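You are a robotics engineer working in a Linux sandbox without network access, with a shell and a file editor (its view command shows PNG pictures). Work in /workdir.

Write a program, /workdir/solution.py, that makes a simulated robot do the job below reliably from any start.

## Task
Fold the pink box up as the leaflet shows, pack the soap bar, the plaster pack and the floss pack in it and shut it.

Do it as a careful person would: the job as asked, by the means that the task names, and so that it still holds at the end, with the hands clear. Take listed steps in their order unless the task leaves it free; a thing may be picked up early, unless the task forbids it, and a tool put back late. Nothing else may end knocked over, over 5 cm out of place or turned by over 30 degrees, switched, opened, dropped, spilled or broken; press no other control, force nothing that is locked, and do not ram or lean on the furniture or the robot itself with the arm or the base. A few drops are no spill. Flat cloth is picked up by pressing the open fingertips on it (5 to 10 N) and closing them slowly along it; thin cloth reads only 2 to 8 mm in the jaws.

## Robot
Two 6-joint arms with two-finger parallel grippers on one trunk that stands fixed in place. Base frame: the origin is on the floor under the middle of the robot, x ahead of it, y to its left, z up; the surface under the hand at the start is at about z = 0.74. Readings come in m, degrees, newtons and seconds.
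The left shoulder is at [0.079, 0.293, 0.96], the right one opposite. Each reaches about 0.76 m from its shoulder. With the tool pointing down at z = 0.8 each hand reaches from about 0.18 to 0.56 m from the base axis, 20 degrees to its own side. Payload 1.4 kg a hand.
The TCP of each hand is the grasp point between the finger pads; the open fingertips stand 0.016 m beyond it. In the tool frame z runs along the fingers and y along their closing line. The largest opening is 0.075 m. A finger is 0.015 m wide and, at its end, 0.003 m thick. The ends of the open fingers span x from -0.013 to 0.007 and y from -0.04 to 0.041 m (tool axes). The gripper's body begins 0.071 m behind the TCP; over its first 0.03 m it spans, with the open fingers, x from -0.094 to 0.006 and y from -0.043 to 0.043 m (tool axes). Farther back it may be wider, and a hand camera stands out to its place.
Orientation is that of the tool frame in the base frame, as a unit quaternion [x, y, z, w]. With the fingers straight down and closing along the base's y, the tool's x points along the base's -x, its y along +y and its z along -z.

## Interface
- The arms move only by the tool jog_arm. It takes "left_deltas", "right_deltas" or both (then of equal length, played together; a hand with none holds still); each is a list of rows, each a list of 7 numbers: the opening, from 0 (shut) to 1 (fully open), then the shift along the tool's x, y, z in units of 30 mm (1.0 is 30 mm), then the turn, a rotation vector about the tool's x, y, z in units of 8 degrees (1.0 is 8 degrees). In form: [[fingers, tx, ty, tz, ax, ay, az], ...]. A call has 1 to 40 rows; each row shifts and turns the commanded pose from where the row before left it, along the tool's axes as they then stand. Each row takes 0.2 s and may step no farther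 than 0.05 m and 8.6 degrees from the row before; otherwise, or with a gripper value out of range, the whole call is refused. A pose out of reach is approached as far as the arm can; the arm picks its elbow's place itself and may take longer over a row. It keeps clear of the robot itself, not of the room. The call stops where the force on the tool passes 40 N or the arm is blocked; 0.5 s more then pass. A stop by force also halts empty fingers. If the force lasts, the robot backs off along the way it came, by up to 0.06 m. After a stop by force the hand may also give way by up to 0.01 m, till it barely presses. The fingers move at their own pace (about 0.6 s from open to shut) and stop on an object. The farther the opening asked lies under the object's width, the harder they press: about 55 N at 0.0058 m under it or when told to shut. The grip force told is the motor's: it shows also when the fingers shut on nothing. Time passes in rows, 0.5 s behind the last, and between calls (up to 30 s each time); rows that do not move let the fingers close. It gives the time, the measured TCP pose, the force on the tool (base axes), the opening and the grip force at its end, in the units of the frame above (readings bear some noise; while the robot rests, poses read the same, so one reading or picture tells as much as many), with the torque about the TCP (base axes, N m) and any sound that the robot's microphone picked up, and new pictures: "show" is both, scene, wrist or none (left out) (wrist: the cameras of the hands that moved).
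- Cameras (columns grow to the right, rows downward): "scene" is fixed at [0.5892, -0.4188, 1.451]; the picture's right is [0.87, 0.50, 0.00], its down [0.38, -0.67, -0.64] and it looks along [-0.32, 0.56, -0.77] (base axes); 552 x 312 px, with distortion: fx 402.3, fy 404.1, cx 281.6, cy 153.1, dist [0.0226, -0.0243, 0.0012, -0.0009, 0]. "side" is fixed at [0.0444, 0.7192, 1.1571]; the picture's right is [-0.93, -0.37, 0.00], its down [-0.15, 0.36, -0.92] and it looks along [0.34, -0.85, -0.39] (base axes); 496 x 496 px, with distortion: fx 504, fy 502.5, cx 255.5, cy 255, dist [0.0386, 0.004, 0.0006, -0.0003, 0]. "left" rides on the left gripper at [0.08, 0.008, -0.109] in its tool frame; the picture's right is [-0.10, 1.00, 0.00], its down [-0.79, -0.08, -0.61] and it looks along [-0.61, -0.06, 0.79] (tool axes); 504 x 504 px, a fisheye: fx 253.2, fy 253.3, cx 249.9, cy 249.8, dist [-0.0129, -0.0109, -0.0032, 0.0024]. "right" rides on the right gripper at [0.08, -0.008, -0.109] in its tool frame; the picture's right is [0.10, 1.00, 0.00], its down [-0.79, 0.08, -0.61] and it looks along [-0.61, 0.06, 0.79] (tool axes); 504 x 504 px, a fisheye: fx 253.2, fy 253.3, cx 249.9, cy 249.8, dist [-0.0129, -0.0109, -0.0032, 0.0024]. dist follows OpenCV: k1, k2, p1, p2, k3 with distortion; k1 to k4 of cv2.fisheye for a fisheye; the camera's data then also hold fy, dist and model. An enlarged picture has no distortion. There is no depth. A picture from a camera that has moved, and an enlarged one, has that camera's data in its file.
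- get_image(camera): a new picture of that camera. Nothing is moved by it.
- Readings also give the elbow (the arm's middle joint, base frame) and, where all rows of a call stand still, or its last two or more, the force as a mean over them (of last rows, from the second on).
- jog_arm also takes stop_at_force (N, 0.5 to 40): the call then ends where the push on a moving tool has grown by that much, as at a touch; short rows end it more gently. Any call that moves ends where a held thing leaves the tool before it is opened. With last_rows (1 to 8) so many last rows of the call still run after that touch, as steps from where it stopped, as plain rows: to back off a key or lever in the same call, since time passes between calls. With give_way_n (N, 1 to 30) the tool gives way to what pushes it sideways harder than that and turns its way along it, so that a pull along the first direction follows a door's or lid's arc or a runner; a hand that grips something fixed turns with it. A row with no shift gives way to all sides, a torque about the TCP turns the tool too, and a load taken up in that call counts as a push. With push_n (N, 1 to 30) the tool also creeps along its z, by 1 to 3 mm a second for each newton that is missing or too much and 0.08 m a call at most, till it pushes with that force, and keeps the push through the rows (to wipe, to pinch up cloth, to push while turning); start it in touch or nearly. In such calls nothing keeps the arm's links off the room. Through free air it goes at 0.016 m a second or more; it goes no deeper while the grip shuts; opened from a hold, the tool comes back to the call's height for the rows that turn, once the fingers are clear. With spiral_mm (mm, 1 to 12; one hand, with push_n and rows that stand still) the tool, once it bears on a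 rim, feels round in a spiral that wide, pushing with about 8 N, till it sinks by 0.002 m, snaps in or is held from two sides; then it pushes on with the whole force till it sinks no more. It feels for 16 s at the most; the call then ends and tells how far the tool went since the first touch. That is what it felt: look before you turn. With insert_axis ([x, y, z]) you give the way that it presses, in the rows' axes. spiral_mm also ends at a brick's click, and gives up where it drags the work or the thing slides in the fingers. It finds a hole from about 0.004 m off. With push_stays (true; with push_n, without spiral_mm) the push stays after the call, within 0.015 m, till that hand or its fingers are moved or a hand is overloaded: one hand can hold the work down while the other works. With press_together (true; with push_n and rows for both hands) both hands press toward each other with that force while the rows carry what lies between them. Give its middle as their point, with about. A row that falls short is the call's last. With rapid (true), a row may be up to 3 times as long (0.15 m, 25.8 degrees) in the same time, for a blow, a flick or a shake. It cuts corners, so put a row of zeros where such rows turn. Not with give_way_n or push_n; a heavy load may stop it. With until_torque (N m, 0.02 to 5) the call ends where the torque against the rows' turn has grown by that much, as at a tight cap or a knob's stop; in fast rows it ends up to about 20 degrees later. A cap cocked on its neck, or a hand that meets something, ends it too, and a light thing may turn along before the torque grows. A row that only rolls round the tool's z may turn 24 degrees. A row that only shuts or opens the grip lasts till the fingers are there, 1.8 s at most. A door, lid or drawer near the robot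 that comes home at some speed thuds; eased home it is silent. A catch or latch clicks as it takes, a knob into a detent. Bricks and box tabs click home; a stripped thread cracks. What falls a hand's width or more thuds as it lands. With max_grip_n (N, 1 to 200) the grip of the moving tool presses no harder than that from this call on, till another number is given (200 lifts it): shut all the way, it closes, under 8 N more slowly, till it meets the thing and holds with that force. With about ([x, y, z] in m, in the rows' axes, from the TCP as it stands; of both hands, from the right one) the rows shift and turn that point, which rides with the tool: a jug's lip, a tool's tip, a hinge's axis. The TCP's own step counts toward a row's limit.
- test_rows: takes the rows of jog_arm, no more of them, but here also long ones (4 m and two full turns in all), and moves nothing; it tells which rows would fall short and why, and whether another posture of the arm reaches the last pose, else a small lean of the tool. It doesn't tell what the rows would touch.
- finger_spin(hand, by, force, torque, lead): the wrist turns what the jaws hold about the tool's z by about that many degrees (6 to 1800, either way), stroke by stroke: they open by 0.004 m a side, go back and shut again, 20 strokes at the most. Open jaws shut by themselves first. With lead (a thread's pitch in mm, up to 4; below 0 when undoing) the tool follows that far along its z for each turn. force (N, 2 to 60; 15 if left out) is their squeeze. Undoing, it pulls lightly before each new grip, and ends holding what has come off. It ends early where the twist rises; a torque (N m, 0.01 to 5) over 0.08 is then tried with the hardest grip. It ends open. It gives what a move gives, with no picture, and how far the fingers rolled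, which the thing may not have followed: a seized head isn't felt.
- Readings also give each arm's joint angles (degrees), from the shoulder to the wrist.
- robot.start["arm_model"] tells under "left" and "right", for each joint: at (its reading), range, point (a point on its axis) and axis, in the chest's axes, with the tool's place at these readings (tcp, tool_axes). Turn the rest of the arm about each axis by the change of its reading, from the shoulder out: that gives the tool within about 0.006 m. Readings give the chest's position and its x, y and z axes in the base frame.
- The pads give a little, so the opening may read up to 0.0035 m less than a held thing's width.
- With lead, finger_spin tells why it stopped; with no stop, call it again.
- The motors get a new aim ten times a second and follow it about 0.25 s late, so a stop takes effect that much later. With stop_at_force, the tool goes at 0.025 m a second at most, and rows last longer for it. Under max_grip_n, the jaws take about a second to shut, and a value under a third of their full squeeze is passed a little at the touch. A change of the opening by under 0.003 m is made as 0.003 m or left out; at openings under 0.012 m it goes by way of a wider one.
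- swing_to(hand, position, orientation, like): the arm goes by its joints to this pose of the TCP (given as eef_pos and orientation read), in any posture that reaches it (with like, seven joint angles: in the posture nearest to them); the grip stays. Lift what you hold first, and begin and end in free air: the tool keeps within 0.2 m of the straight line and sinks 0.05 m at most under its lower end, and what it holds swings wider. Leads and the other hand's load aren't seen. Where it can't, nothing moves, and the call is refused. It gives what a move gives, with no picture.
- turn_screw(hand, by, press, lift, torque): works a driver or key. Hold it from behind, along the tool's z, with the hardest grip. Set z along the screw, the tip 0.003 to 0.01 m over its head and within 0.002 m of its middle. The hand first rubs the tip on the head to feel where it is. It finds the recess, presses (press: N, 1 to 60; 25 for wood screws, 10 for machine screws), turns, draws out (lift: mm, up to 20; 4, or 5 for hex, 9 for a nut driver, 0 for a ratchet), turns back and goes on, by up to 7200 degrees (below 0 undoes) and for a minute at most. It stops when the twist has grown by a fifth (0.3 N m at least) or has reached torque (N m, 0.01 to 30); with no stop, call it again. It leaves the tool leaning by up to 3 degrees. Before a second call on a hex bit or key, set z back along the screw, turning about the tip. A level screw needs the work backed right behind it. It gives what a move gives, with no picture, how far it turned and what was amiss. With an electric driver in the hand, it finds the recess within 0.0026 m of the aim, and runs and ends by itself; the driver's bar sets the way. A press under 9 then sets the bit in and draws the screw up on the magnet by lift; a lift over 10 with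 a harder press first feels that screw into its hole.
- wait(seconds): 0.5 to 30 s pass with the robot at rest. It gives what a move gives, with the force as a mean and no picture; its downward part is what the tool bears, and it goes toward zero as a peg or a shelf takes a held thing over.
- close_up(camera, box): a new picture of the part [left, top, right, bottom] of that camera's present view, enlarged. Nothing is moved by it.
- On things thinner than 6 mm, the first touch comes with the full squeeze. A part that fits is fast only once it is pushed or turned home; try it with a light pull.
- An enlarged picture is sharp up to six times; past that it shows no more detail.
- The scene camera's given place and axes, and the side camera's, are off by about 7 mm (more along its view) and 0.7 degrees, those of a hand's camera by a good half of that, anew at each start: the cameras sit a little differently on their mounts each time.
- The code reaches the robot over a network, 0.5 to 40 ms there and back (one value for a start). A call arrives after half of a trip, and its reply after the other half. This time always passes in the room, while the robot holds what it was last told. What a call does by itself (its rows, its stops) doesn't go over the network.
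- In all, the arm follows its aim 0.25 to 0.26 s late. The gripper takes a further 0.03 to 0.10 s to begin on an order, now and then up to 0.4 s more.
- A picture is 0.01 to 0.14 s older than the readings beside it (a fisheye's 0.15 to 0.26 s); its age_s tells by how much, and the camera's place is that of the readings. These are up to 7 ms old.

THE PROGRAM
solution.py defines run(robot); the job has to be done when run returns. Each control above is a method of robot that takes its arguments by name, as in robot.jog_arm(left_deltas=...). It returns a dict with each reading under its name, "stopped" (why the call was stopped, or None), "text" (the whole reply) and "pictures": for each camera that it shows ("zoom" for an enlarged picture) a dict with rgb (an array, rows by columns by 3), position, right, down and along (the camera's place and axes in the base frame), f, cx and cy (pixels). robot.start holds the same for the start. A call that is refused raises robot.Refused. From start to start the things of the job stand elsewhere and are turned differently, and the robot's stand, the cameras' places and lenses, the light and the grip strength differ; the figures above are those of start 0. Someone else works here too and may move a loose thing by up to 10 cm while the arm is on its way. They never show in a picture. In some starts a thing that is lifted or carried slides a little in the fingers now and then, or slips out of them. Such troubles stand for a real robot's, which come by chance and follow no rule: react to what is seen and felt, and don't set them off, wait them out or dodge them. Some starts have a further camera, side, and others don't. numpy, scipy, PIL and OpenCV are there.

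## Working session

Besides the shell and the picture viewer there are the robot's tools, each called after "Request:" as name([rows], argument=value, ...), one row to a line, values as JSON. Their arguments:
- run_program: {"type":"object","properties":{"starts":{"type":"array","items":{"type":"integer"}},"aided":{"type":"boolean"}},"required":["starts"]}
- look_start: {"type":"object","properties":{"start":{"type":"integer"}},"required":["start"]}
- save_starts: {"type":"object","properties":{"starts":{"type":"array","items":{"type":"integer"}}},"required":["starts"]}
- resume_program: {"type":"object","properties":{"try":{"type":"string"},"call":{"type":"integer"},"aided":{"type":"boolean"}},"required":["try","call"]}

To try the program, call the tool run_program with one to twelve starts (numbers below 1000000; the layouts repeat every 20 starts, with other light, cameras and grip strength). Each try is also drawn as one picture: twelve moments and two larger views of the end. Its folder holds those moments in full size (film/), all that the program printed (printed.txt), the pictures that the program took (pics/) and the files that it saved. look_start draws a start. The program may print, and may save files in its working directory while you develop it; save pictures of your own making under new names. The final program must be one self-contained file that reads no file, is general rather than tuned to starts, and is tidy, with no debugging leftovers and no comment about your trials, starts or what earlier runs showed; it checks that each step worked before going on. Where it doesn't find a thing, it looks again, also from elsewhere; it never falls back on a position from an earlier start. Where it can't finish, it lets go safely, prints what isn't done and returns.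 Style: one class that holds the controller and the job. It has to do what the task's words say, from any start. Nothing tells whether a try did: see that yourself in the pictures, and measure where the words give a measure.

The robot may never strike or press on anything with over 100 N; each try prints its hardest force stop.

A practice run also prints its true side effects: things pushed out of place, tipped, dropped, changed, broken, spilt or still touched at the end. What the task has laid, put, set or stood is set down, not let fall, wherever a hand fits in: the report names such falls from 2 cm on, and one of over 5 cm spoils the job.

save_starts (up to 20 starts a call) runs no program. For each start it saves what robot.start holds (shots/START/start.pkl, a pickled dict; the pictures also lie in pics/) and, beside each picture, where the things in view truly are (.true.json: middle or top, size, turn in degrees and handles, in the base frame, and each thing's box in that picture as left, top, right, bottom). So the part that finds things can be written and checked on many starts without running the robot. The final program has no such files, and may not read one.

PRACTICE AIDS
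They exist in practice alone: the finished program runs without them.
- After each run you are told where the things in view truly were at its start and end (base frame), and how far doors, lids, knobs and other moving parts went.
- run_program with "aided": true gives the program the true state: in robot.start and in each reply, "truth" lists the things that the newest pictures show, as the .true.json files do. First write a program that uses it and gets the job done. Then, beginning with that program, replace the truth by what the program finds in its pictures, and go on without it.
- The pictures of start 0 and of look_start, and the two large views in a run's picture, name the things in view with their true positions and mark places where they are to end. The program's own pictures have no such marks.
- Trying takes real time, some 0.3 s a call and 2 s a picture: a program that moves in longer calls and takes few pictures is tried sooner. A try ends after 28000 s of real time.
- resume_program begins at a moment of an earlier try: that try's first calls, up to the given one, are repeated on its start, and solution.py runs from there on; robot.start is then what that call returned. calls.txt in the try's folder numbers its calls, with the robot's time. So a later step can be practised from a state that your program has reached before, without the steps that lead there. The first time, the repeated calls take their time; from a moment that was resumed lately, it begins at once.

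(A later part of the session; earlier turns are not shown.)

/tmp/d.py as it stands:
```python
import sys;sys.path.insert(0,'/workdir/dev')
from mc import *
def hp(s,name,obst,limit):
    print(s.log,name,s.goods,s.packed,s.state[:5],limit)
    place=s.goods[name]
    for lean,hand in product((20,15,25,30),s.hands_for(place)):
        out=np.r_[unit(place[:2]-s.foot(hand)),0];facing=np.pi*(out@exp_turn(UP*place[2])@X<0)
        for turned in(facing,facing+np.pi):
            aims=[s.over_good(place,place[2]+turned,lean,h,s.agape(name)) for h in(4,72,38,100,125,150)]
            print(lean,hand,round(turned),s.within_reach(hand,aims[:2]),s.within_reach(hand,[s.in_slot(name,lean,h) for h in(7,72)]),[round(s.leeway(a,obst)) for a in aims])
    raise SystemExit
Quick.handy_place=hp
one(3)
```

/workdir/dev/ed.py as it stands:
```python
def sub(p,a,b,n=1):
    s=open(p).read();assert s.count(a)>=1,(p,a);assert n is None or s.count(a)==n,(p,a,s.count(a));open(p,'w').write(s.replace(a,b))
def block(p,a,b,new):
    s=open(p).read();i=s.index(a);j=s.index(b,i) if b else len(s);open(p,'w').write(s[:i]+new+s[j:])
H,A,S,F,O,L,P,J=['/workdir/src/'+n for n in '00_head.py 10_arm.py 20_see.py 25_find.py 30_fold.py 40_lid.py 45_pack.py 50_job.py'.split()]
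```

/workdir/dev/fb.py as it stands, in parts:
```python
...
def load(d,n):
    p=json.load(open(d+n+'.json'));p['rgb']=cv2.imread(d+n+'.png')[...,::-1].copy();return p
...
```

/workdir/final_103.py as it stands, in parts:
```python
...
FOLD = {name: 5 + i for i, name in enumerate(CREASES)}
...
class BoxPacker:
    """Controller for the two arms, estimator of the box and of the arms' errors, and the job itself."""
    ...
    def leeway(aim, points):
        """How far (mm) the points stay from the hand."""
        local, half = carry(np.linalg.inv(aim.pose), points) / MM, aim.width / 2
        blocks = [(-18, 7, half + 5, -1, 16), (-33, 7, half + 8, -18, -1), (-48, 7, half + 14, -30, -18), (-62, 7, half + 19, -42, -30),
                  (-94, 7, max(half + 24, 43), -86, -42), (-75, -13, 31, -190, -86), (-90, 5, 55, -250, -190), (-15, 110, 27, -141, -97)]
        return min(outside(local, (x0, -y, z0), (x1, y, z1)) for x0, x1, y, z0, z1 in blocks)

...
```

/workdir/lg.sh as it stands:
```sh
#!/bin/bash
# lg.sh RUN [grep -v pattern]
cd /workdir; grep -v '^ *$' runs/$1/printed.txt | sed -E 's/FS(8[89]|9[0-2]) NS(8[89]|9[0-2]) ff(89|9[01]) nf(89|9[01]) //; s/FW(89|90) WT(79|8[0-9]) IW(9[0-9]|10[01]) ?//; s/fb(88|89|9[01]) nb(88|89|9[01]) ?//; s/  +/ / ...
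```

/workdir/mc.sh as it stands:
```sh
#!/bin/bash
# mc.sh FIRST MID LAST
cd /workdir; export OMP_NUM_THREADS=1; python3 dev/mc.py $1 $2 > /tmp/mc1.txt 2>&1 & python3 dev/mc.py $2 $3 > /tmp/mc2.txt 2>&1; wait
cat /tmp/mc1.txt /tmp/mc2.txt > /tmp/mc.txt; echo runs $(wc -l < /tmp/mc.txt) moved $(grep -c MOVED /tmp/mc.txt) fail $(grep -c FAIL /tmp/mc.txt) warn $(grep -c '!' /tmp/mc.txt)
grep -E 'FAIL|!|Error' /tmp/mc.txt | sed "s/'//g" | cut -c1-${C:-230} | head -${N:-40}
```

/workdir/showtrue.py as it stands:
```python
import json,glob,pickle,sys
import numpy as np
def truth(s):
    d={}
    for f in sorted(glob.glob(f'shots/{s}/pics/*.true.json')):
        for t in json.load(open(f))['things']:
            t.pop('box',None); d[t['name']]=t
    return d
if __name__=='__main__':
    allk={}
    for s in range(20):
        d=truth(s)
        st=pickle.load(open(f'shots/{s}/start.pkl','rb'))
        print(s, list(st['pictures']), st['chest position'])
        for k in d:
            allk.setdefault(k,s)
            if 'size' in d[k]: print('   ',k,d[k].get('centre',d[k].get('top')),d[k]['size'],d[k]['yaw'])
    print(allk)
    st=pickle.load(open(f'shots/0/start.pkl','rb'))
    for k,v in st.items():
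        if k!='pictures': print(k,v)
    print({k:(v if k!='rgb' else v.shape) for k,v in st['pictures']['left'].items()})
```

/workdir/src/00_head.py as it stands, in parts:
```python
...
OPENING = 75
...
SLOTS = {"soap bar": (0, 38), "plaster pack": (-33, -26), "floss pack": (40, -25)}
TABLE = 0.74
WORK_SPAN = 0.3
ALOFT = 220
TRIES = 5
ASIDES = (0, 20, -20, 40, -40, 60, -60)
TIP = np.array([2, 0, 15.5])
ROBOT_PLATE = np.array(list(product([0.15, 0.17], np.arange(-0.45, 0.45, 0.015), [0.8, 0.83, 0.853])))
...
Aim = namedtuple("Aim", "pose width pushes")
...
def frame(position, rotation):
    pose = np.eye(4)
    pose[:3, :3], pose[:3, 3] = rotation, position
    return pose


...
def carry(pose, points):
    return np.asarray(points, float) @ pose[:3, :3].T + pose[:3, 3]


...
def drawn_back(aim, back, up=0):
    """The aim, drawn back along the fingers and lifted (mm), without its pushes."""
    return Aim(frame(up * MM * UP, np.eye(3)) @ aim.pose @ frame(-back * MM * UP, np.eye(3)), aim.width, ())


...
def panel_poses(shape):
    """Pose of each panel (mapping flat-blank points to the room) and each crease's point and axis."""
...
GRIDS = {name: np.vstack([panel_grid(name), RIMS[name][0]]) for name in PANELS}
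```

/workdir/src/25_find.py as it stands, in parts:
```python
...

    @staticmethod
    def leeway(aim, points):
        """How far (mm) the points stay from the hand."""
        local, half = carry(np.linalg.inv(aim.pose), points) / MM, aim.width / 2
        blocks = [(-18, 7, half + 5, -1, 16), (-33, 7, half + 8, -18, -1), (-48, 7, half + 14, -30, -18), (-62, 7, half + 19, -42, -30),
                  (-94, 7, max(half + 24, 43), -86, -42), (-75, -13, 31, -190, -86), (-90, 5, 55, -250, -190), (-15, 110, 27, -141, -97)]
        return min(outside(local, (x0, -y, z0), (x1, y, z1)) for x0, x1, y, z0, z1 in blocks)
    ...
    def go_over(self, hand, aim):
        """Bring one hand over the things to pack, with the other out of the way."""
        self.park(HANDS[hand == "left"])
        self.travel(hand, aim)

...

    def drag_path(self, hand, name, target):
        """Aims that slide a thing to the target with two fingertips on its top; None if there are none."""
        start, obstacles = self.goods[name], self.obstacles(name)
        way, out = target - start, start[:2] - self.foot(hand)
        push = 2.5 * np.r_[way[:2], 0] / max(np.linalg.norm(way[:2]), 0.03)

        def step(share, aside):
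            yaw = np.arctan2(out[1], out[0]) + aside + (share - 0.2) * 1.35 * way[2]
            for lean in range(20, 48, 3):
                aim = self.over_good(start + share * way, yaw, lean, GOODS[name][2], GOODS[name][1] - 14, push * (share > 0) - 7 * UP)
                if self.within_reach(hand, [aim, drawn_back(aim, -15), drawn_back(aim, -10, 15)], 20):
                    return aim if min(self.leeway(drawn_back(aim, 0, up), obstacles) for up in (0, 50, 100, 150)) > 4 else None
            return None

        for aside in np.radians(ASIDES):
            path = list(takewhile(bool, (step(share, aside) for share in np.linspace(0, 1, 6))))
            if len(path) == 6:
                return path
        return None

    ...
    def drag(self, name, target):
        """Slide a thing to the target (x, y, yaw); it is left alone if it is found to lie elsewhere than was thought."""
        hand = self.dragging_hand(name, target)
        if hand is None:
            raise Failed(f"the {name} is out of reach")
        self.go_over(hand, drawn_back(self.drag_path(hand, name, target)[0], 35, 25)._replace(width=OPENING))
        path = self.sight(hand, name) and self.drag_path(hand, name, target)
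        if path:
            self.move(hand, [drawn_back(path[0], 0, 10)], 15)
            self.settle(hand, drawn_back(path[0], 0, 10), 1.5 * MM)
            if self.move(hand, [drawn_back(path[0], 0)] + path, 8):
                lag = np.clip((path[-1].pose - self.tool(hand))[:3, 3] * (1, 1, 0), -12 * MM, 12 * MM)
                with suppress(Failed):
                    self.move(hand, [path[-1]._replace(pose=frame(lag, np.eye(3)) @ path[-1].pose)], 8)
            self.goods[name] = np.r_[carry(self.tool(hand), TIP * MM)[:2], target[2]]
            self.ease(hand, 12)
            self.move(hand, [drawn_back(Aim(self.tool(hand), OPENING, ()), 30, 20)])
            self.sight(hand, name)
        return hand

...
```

Request:
resume_program(try="100_start219", call=598, aided=true)

```text
start 219: the program ran to its end; ended at 1272 s after 203 calls; force stops 0; side effects: none; picture: runs/108_start219/film.png
truly, at the start (base frame, m): pink box middle [0.319, 0.059, 0.741], turned 11.0 degrees; soap bar middle [0.499, 0.205, 0.75], turned 111.0 degrees; pink box inside top [0.319, 0.061, 0.743], turned 11.0 degrees; plaster pack middle [0.512, 0.072, 0.749], turned -91.0 degrees; floss pack middle [0.508, -0.044, 0.749], turned -74.0 degrees; pink box inner wall middle [0.349, -0.1, 0.741], turned to 0.0 degrees (shut 90.0, open 0.0); pink box wall top middle [0.344, -0.073, 0.741], turned to -0.0 degrees (shut 90.0, open 0.0); pink box back wall middle [0.299, 0.164, 0.741], turned to -0.0 degrees (shut 90.0, open 0.0); pink box front wall middle [0.339, -0.045, 0.741], turned to -0.0 degrees (shut 90.0, open 0.0); pink box right back ear middle [0.408, 0.184, 0.741], turned to 0.0 degrees (shut 90.0, open 0.0); pink box lid middle [0.28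, 0.263, 0.741], turned to 0.0 degrees (shut 90.0, open 0.0); pink box right lid wing middle [0.378, 0.285, 0.741], turned to 0.0 degrees (shut 90.0, open 0.0); pink box left front ear middle [0.23, -0.067, 0.741], turned to -0.0 degrees (shut 90.0, open 0.0); pink box right side middle [0.428, 0.08, 0.741], turned to 0.0 degrees (shut 90.0, open 0.0); pink box right front ear middle [0.448, -0.025, 0.741], turned to -0.0 degrees (shut 90.0, open 0.0); pink box left back ear middle [0.19, 0.142, 0.741], turned to 0.0 degrees (shut 90.0, open 0.0)
truly, at the end (base frame, m): pink box middle [0.347, -0.041, 0.741], turned 5.0 degrees; soap bar middle [0.339, 0.001, 0.753], turned -175.0 degrees; pink box inside top [0.347, -0.039, 0.743], turned 5.0 degrees; plaster pack middle [0.316, -0.067, 0.752], turned 5.0 degrees; floss pack middle [0.387, -0.065, 0.752], turned -174.0 degrees; thread guard middle [0.323, -0.387, 0.756], turned 0.0 degrees; thread guard middle [0.237, -0.387, 0.762], turned 0.0 degrees; guard board middle [0.28, -0.43, 0.752], turned -90.0 degrees; thread guard middle [0.323, -0.473, 0.756], turned 0.0 degrees; thread guard middle [0.237, -0.473, 0.762], turned 0.0 degrees; spare wheel middle [0.44, -0.37, 0.752], turned 0.0 degrees; spare wheel middle [0.44, -0.495, 0.752], turned 0.0 degrees; pink box wall top middle [0.355, -0.119, 0.791], turned to 79.8 degrees (shut 90.0, open 0.0); pink box left front ear middle [0.298, -0.125, 0.766], turned to 89.6 degrees (shut 90.0, open 0.0); pink box front wall middle [0.355, -0.123, 0.766], turned to 89.5 degrees (shut 90.0, open 0.0); pink box inner wall middle [0.354, -0.116, 0.768], turned to 99.2 degrees (shut 90.0, open 0.0)
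truly, parts that move: pink box inner wall turns from 90 (shut) to 0 (open) degrees: 0 at the start, -0.2 to 126.6 on the way, 99.2 at the end; pink box wall top turns from 90 (shut) to 0 (open) degrees: -0 at the start, -0.3 to 81.6 on the way, 79.8 at the end; pink box back wall turns from 90 (shut) to 0 (open) degrees: -0 at the start, -2.2 to 90.7 on the way, 87.6 at the end; pink box front wall turns from 90 (shut) to 0 (open) degrees: -0 at the start, -0.1 to 90.8 on the way, 89.5 at the end; pink box right back ear turns from 90 (shut) to 0 (open) degrees: 0 at the start, -1.7 to 165.9 on the way, 89.5 at the end; pink box lid turns from 90 (shut) to 0 (open) degrees: 0 at the start, -1.8 to 94.9 on the way, 94.9 at the end; pink box right lid wing turns from 90 (shut) to 0 (open) degrees: 0 at the start, 0 to 156.5 on the way, 91.2 at the end; pink box left front ear turns from 90 (shut) to 0 (open) degrees: -0 at the start, -2.8 to 164.8 on the way, 89.6 at the end
```

```bash
cd /workdir; cp final_103.py solution.py; for r in 106_start221 107_start221 108_start219; do echo == $r; W=170 ./lg.sh $r | grep -iE "mishap|CKPT|drag |shift|PUT|touchable|limit|done|sight" | cut -c1-170 | head -48; done
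```

```text
== 106_start221
188.3 #115 pinch_lift: L[110.1 -54.3 11. ] w54.9 g0 F[2 0 1] box(296 31 162.0 t0) FS14 stopped in row 4 (left hand): the force on the tool passed its limit at 40 N (the r
 drag floss pack to [444. -90. -80.]
 sight #153 put True sc0.84 flos(440 -155 -80) true(444 -157 749 -81 t0)
 sight #161 put False sc0.71 flos(475 -226 -78) true(483 -234 749 -78 t0)
 drag floss pack to [444. -90. -78.]
 sight #165 put True sc0.77 flos(477 -230 -84) true(483 -234 749 -78 t0)
 sight #174 put True sc0.84 flos(447 -96 -68) true(452 -97 749 -70 t0)
PUT floss pack [446.8 -95.6 -68. ]
280.2 #175 CKPT arranged: box(294 32 163.0 t0) FS79 ff-1 fb-1
 drag floss pack to [446.8 -140.6 -68. ]
 sight #178 push_back True sc0.84 flos(446 -96 -68) true(452 -97 749 -70 t0)
 sight #187 push_back True sc0.79 flos(449 -141 -74) true(455 -140 749 -70 t0)
 drag floss pack to [498.6 -141.2 -74. ]
 sight #191 push_back True sc0.83 flos(452 -137 -68) true(455 -140 749 -70 t0)
 sight #199 push_back True sc0.82 flos(497 -140 -77) true(501 -141 749 -76 t0)
 shift to [350. -0. 176.]
337.1 #214 shifted: box(353 -1 175.0 t0) FS79 ff-1 fb-1
 shift to [350. -0. 176.]
357.3 #228 shifted: box(353 1 175.0 t0) FS79 ff-1 fb-1
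466.1 #297 CKPT sides: box(369 -4 173.0 t0) FS79 NS79 ff-1 nf-1 fb-1 nb-1
DONE
== 107_start221
 shift to [337.8 194.6 177.4]
1018.2 #644 shifted: box(341 191 177.0 t0) fb95 nb92 BW37 LID4 fw91 nw91 FL62
 drag floss pack to [442.8 -125.4 -84. ]
 sight #648 put True sc0.82 flos(499 -231 -84) true(504 -233 749 -84 t0)
 sight #655 put True sc0.79 flos(445 -125 -88) true(453 -128 749 -84 t0)
PUT floss pack [444.8 -125.1 -88. ]
 shift to [337.8 74.6 177.4]
1061.4 #671 shifted: box(343 72 177.0 t0) fb95 nb92 BW37 LID4 fw91 nw91 FL62
touchable None
1065.2 #672 CKPT arranged: box(343 72 177.0 t0) fb95 nb92 BW37 LID3 fw91 nw91 FL62
 sight #675 hover True sc0.93 soap(497 209 -95) true(501 209 750 -96 t0)
 sight #693 put_in True sc0.93 soap(336 40 177) true(336 38 753 -4 t0)
 sight #697 hover True sc0.90 plas(494 -44 -49) true(494 -46 749 -54 t0)
 sight #714 put_in True sc0.90 plas(307 102 178) true(309 99 752 -3 t0)
 shift to [339.2 154.8 177.2]
1182.2 #730 shifted: box(343 152 177.0 t0) fb95 nb92 BW37 LID3 fw91 nw91 FL62
 drag floss pack to [504.5 -125.1 -88. ]
 sight #734 push_back True sc0.85 flos(446 -126 -82) true(453 -128 749 -84 t0)
 sight #741 push_back True sc0.81 flos(505 -123 -91) true(514 -125 749 -91 t0)
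 shift to [360. 50. 174.]
1225.4 #757 shifted: box(364 50 173.0 t0) fb95 nb92 BW31 LID2 fw91 nw91 FL62
1233.8 #761 MISHAP Failed ['pack', 'pack_good', 'hover', 'sight', 'sight', 'look', 'look']: box(364 50 173.0 t0) fb95 nb92 BW31 LID2 fw91 nw91 FL62
Mishap: the box is not where it was.
 sight #782 hover True sc0.96 flos(509 -119 -91) true(514 -125 749 -91 t0)
 sight #800 put_in True sc0.74 flos(403 84 171) true(403 71 752 173 t0)
1291.0 #800 CKPT packed: box(364 51 173.0 t0) fb95 nb92 BW31 LID2 fw91 nw91 FL62
1366.6 #843 CKPT end: box(364 52 173.0 t0) fb95 nb92 BW31 LID95 fw91 nw90 FL85
DONE
== 108_start219
 shift to [337.4 -167.8 4.6]
951.7 #610 shifted: box(341 -155 6.0 t0) fb94 nb91 BW35 LID7 fw92 nw90 FL61
 drag soap bar to [437.4 162.2 -72. ]
 sight #614 put True sc0.92 soap(508 193 -76) true(503 204 750 106 t0)
 sight #623 put True sc0.92 soap(444 160 -69) true(440 172 750 111 t0)
PUT soap bar [443.6 159.8 -69. ]
 shift to [337.4 -47.8 4.6]
994.5 #638 shifted: box(339 -40 6.0 t0) fb94 nb91 BW35 LID6 fw92 nw90 FL61
touchable None
998.4 #639 CKPT arranged: box(339 -40 6.0 t0) fb94 nb91 BW35 LID6 fw92 nw90 FL61
 shift to [338.7 -109.1 4.5]
1045.0 #652 shifted: box(338 -97 6.0 t0) fb94 nb91 BW35 LID6 fw92 nw90 FL61
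 drag soap bar to [501.1 159.8 -69. ]
 sight #656 push_back True sc0.94 soap(444 161 -72) true(440 172 750 111 t0)
 sight #664 push_back True sc0.88 soap(507 159 -64) true(501 172 750 114 t0)
 shift to [345. -50. 4.]
1086.2 #679 shifted: box(348 -42 6.0 t0) fb94 nb91 BW35 LID6 fw92 nw90 FL61
 drag soap bar to [492.2 159.4 -64. ]
 sight #683 pack_good True sc0.91 soap(505 160 -67) true(501 172 750 114 t0)
 sight #693 pack_good True sc0.91 soap(497 161 -67) true(493 172 750 114 t0)
 sight #696 hover True sc0.92 soap(497 159 -67) true(493 172 750 114 t0)
 sight #714 put_in True sc0.93 soap(340 -10 4) true(339 -1 753 -175 t0)
 sight #717 hover True sc0.87 plas(514 59 -95) true(512 72 749 -91 t0)
 sight #738 put_in True sc0.91 plas(315 -74 3) true(317 -68 752 6 t0)
 sight #742 hover True sc0.97 flos(506 -53 -78) true(510 -44 749 -76 t0)
 sight #760 put_in True sc0.70 flos(387 -70 12) true(388 -65 752 -174 t0)
1200.7 #760 CKPT packed: box(348 -42 6.0 t0) fb94 nb91 BW35 LID6 fw92 nw90 FL61
1272.1 #801 CKPT end: box(347 -41 5.0 t0) fb94 nb91 BW35 LID95 fw91 nw90 FL85
DONE
```

```bash
cd /workdir && python3 - <<'EOF'
import pickle,numpy as np,glob
np.set_printoptions(precision=1,suppress=True,linewidth=200)
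import sys;sys.path.insert(0,'.')
import final_103 as S
for f in sorted(glob.glob('runs/107_start221/l*_7[3-6]*.pkl')):
    d=pickle.load(open(f,'rb'));t=d['true'];print(f[-12:],d['name'],'BW %.1f LID %.1f'%(np.degrees(t[S.FOLD['back wall']]),np.degrees(t[S.FOLD['lid']])),t[:2]*1000)
f=open('runs/107_start221/jogs.pkl','rb')
while True:
    try:j=pickle.load(f)
    except EOFError:break
    if 738<=j['n']<=761:
        r=j['reading'];print(j['n'],j['who'],j['ok'],*[(h[0],np.array(r[h+'_eef_pos'])*1000,round(r[h+'_width']*1000)) for h in j['steps']])
EOF
grep -n "def travel" -B1 -A42 src/10_arm.py; grep -n "def park" -A16 src/10_arm.py
```

```text
look_730.pkl left BW 36.6 LID 3.1 [343. 152.]
look_734.pkl right BW 30.9 LID 2.5 [340. 165.]
look_741.pkl right BW 30.8 LID 2.4 [340. 165.]
look_745.pkl left BW 30.8 LID 2.4 [340. 165.]
look_757.pkl left BW 31.2 LID 2.4 [364.  50.]
look_761.pkl right BW 31.2 LID 2.3 [364.  50.]
738 push_back True ('r', array([ 507.3, -122.2,  782.1]), 33)
739 push_back True ('r', array([ 497.4, -125.3,  826.4]), 75)
742 park True ('r', array([ 293.8, -393.8,  977.8]), 75)
743 grip_wall True ('l', array([431.9, 162.3, 827.7]), 36)
746 grip_wall True ('l', array([428.5, 169.9, 788.6]), 36)
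747 grip_wall True ('l', array([425.2, 171.7, 784.2]), 36)
748 grip_wall True ('l', array([425.6, 172.7, 783.8]), 36)
749 grip_wall True ('l', array([426.2, 172.6, 785.2]), 36)
750 jaws True ('l', array([426.9, 172.7, 786.3]), 2)
751 make_room True ('l', array([449.9,  46.3, 787.6]), 2)
752 make_room True ('l', array([450. ,  46.5, 787.2]), 2)
753 let_go True ('l', array([450.2,  46.7, 787.5]), 2)
754 jaws True ('l', array([450.1,  46.7, 787.3]), 36)
755 let_go True ('l', array([448.8,  55.6, 827.3]), 36)
758 park True ('l', array([299.4, 397.4, 980. ]), 36)
759 go_over True ('r', array([ 511.5, -126.2,  828. ]), 75)
103-
104:    def travelled(self, hand, joints):
105-        """Note a change of posture: the gears' play goes to one side, and local errors are forgotten."""
106-        change = joints - self.joints[hand]
107-        self.joints[hand] = joints
108-        self.slack[hand] = np.clip(self.slack[hand] - change / 0.005, -1, 1)
109-        place, keep = ARM[hand]["local"], np.exp(-np.linalg.norm(change) / 1.0)
110-        self.state[place] *= keep
111-        self.covariance[place] *= keep
112-        self.covariance[:, place] *= keep
113-        self.covariance[place, place] += np.diag((1 - keep ** 2) * np.square(ARM_PRIOR["local"]))
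114-
115-    def reach(self, hand, pose, bent=30):
116-        """Joint angles for a true pose, whatever the arm's present posture; None where there are none."""
117-        foot = self.forward(hand, self.joints[hand])[1][0]
118-        bearing = np.arctan2(pose[1, 3] - foot[1], pose[0, 3] - foot[0])
119-        twist = wrapped(bearing - np.arctan2(-pose[1, 0], -pose[0, 0]))
120-        side = 1 if hand == "right" else -1
121-        joints = self.as_read(hand, pose, [side * bearing, 0.6, 1.6, 0.6, 1.6, side * twist])[1]
122-        return joints if self.joint_room(hand, joints, bent) > 2 else None
123-
124-    def leaning(self, hand, pose):
125-        """The pose, leaned away from the arm's foot by as little as brings it within reach, and twisted if that won't do."""
126-        across = np.cross(pose[:3, 3] - self.forward(hand, self.joints[hand])[1][0], UP)
127-        for twist, lean in product((0, 15, -15), (0, 5, 10, 15, 20, 25, 30, 40, 50, -10, -20)):
128-            leaned = frame(pose[:3, 3], turn(across, lean) @ turn(UP, twist) @ pose[:3, :3])
129-            if self.reach(hand, leaned) is not None:
130-                return leaned
131-        raise Failed(f"the {hand} arm cannot reach {np.round(pose[:3, 3], 3).tolist()}")
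132-
133-    def adapted(self, hand, aim):
134-        """The aim, leaned if the arm cannot get there from its present posture."""
135-        joints = self.as_read(hand, aim.pose, self.joints[hand])[1]
136-        return aim if self.joint_room(hand, joints, 20) > 1 else aim._replace(pose=self.leaning(hand, aim.pose))
137-
138-    # ---------------------------------------------------------------- motion
139-
140-    def take_reading(self, reply):
141-        self.reading = reply
142-        self.clicks += reply.get("heard", "").count("click")
143-        for hand in HANDS:
144-            joints = self.inverse(hand, self.read_pose(hand), self.read_joints(hand))
145-            self.travelled(hand, self.read_joints(hand) if joints is None else joints)
146-        if reply.get("stopped"):
--
257-
258:    def travel(self, hand, aim, height=None):
259-        """Go up to the height (by default one that clears the box), across by the joints, and down to the aim."""
260-        height = height or (ALOFT if self.angle("back wall") > 10 else 120)
261-        if hand in self.adrift:
262-            self.regain(hand, height)
263-        start, end = self.raised(hand, self.tool(hand), height), self.raised(hand, aim.pose, height)
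264-        first, last = self.reach(hand, start), self.reach(hand, end)
265-        count = max(1, int(np.ceil(np.abs(last - first).max() / 0.25)))
266-        across = [self.true_tool(hand, first + (last - first) * k / count) for k in range(1, count + 1)]
267-        aims = [Aim(start, self.opening[hand], ())] + [Aim(pose, aim.width, ()) for pose in across] + [aim]
268-        if not self.move(hand, aims, 45) or gap(self.tool(hand), aim.pose)[0] > 25 * MM:
269-            self.adrift.add(hand)
270-            raise Failed(f"the {hand} hand has not got to where it was sent")
271-
272-    def ease(self, hand, rise=0, back=0):
273-        """Stop pressing where the hand now is, then lift it and draw its fingers back along their length (mm)."""
274-        here = drawn_back(Aim(self.tool(hand), self.opening[hand], ()), 0, 0.15 * np.clip(self.reading[hand + "_force"][2], 0, 25))
275-        aims = [here] + [drawn_back(here, back, rise)] * bool(rise or back)
276-        self.move(hand, [self.adapted(hand, aim) for aim in aims], 20)
277-
278-    def park(self, hand, height=None):
279-        side = 1 if hand == "left" else -1
280-        aside = side * np.clip(side * self.state[1] + 0.34, 0.39, 0.52)
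281-        pose = frame([0.29, aside, self.state[2] + 0.24], stance(-side * 45, 5))
282-        if hand in self.adrift or gap(self.tool(hand), pose)[0] > 0.03:
283-            self.travel(hand, Aim(pose, self.opening[hand], ()), height)
284-
285-    def aim(self, point, axes, width=0, finger=0, force=None, other_force=None):
286-        """Aim that puts a fingertip (1 or -1; 0 for their middle) at a point of the box frame.
287-
288-        That fingertip presses with the force, and the opposite one with the other force.
289-        """
290-        box, point = box_frame(self.state), np.array(point, float)
291-        tip = TIP + finger * width / 2 * Y
292-        pose = box @ frame((point - axes @ tip) * MM, axes) @ np.diag([1, np.sign(self.state[HANDED]), 1, 1])
293-        places = (force, point), (other_force, point - axes[:, 1] * finger * width)
294-        return Aim(pose, width, [(box[:3, :3] @ push, carry(box, at * MM)) for push, at in places if push is not None])
295-
296-    def hand_at(self, end):
297-        """The hand on the side of the box's lid (1) or of its front (-1)."""
298-        return "left" if end * np.cos(self.state[3]) > 0 else "right"
299-
300-    def within_reach(self, hand, aims, bent=30):
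278:    def park(self, hand, height=None):
279-        side = 1 if hand == "left" else -1
280-        aside = side * np.clip(side * self.state[1] + 0.34, 0.39, 0.52)
281-        pose = frame([0.29, aside, self.state[2] + 0.24], stance(-side * 45, 5))
282-        if hand in self.adrift or gap(self.tool(hand), pose)[0] > 0.03:
283-            self.travel(hand, Aim(pose, self.opening[hand], ()), height)
284-
285-    def aim(self, point, axes, width=0, finger=0, force=None, other_force=None):
286-        """Aim that puts a fingertip (1 or -1; 0 for their middle) at a point of the box frame.
287-
288-        That fingertip presses with the force, and the opposite one with the other force.
289-        """
290-        box, point = box_frame(self.state), np.array(point, float)
291-        tip = TIP + finger * width / 2 * Y
292-        pose = box @ frame((point - axes @ tip) * MM, axes) @ np.diag([1, np.sign(self.state[HANDED]), 1, 1])
293-        places = (force, point), (other_force, point - axes[:, 1] * finger * width)
294-        return Aim(pose, width, [(box[:3, :3] @ push, carry(box, at * MM)) for push, at in places if push is not None])
```

```bash
cd /workdir && grep -n "def drawn_back" -A6 src/00_head.py; python3 - <<'EOF'
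import pickle,numpy as np,glob
np.set_printoptions(precision=1,suppress=True,linewidth=200)
import sys;sys.path.insert(0,'.')
import final_103 as S
d=pickle.load(open('runs/107_start221/look_730.pkl','rb'))
st=d['after'];poses=S.panel_poses(st)[0]
pts={n:S.carry(poses[n],S.GRIDS[n]) for n in S.CREASES}
f=open('runs/107_start221/jogs.pkl','rb')
from scipy.spatial.transform import Rotation as R
while True:
    try:j=pickle.load(f)
    except EOFError:break
    if 730<=j['n']<=741 and 'right' in j['steps']:
        r=j['reading'];P=S.frame(r['right_eef_pos'],R.from_quat(r['right_orientation']).as_matrix())
        for up in ((0,30,60,90,120) if j['n']<735 else (0,)):
            a=S.drawn_back(S.Aim(P,r['right_width']*1000,()),0,up);L={n:S.BoxPacker.leeway(a,p) for n,p in pts.items()};k=min(L,key=L.get)
            print(j['n'],j['who'],up,P[:3,3]*1000,round(a.width),k,round(L[k],1))
EOF
```

```text
197:def drawn_back(aim, back, up=0):
198-    """The aim, drawn back along the fingers and lifted (mm), without its pushes."""
199-    return Aim(frame(up * MM * UP, np.eye(3)) @ aim.pose @ frame(-back * MM * UP, np.eye(3)), aim.width, ())
200-
201-
202-def outside(points, low, high):
203-    """How far the nearest of the points lies outside a block; below 0 if one lies in it."""
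732 go_over 0 [ 440.2 -130.3  836.3] 75 lid -4.9
732 go_over 30 [ 440.2 -130.3  836.3] 75 flap 2.7
732 go_over 60 [ 440.2 -130.3  836.3] 75 lid 10.3
732 go_over 90 [ 440.2 -130.3  836.3] 75 flap 19.6
732 go_over 120 [ 440.2 -130.3  836.3] 75 flap 27.0
735 push_back 0 [ 448.8 -125.8  784.8] 33 lid 7.1
736 push_back 0 [ 510.9 -122.3  775.7] 33 far wing 31.9
737 push_back 0 [ 510.8 -122.6  776.2] 33 far wing 30.9
738 push_back 0 [ 507.3 -122.2  782.1] 33 far wing 29.5
739 push_back 0 [ 497.4 -125.3  826.4] 75 far wing 28.3
```

```bash
cd /workdir && cat > /tmp/e3.py <<'EOF'
exec(open('dev/ed.py').read())
sub(F,'''    def drag_path(self, hand, name, target):''','''    @staticmethod
    def poised(aim, up=0):
        """The open hand, drawn back from a thing's top to where its camera sees the thing."""
        return drawn_back(aim, 35, 25 + up)._replace(width=OPENING)

    def drag_path(self, hand, name, target):''')
sub(F,'''                    return aim if min(self.leeway(drawn_back(aim, 0, up), obstacles) for up in (0, 50, 100, 150)) > 4 else None
''','''                    passed = [aim] + [self.poised(aim, up) for up in (0, 45, 90, 135)]
                    return aim if min(self.leeway(each, obstacles) for each in passed) > 4 else None
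''')
sub(F,'''        self.go_over(hand, drawn_back(self.drag_path(hand, name, target)[0], 35, 25)._replace(width=OPENING))
''','''        self.go_over(hand, self.poised(self.drag_path(hand, name, target)[0]))
''')
EOF
python3 /tmp/e3.py; export OMP_NUM_THREADS=1; (NOV=1 LIM=100 python3 dev/mc.py 0 10 > /tmp/nomC1.txt & NOV=1 LIM=100 python3 dev/mc.py 10 20 > /tmp/nomC2.txt; wait); diff <(cat /tmp/nomB?.txt | sed 's/ [0-9]*s / /') <(cat /tmp/nomC?.txt| sed 's/ [0-9]*s / /'); echo diffed; LIM=150 timeout 480 ./mc.sh 0 40 80
```

```text
diffed
runs 80 moved 80 fail 0 warn 0
```

```bash
cd /workdir && sed -n 62,72p src/00_head.py; cat > /tmp/e4.py <<'EOF'
exec(open('dev/ed.py').read())
sub(H,'''TABLE = 0.74
WORK_SPAN = 0.3
ALOFT = 220
TRIES = 5
ASIDES = (0, 20, -20, 40, -40, 60, -60)
''','''
# The table's rough height and how far to either side the box may be slid (m), the height (mm) at which a hand clears the
# raised lid, the tries for each step, and the degrees by which a hand or a thing may be turned aside.
TABLE, WORK_SPAN = 0.74, 0.3
ALOFT = 220
TRIES = 5
ASIDES = (0, 20, -20, 40, -40, 60, -60)

# The middle between the fingertips (mm, tool axes), and points on the edge of the plate that the robot stands on (m).
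''')
EOF
python3 /tmp/e4.py; awk 'length>140{print FILENAME": "FNR}' src/*.py; ./mk.sh && python3 dev/unused.py; grep -n "open(\|truth\|pickle" solution.py | head; wc -l solution.py; rm -rf src_109; cp -r src src_109; cp solution.py final_109.py
```

```text
CREASES = list(PANELS)[1:]

# Length, width and height of the things to pack, and their places in the box (mm).
GOODS = {"soap bar": (78, 50, 20), "plaster pack": (70, 46, 19), "floss pack": (56, 48, 18)}
SLOTS = {"soap bar": (0, 38), "plaster pack": (-33, -26), "floss pack": (40, -25)}
TABLE = 0.74
WORK_SPAN = 0.3
ALOFT = 220
TRIES = 5
ASIDES = (0, 20, -20, 40, -40, 60, -60)
TIP = np.array([2, 0, 15.5])
unused var match score
unused var match score
unused def run
unused def __init__
2000 solution.py
```

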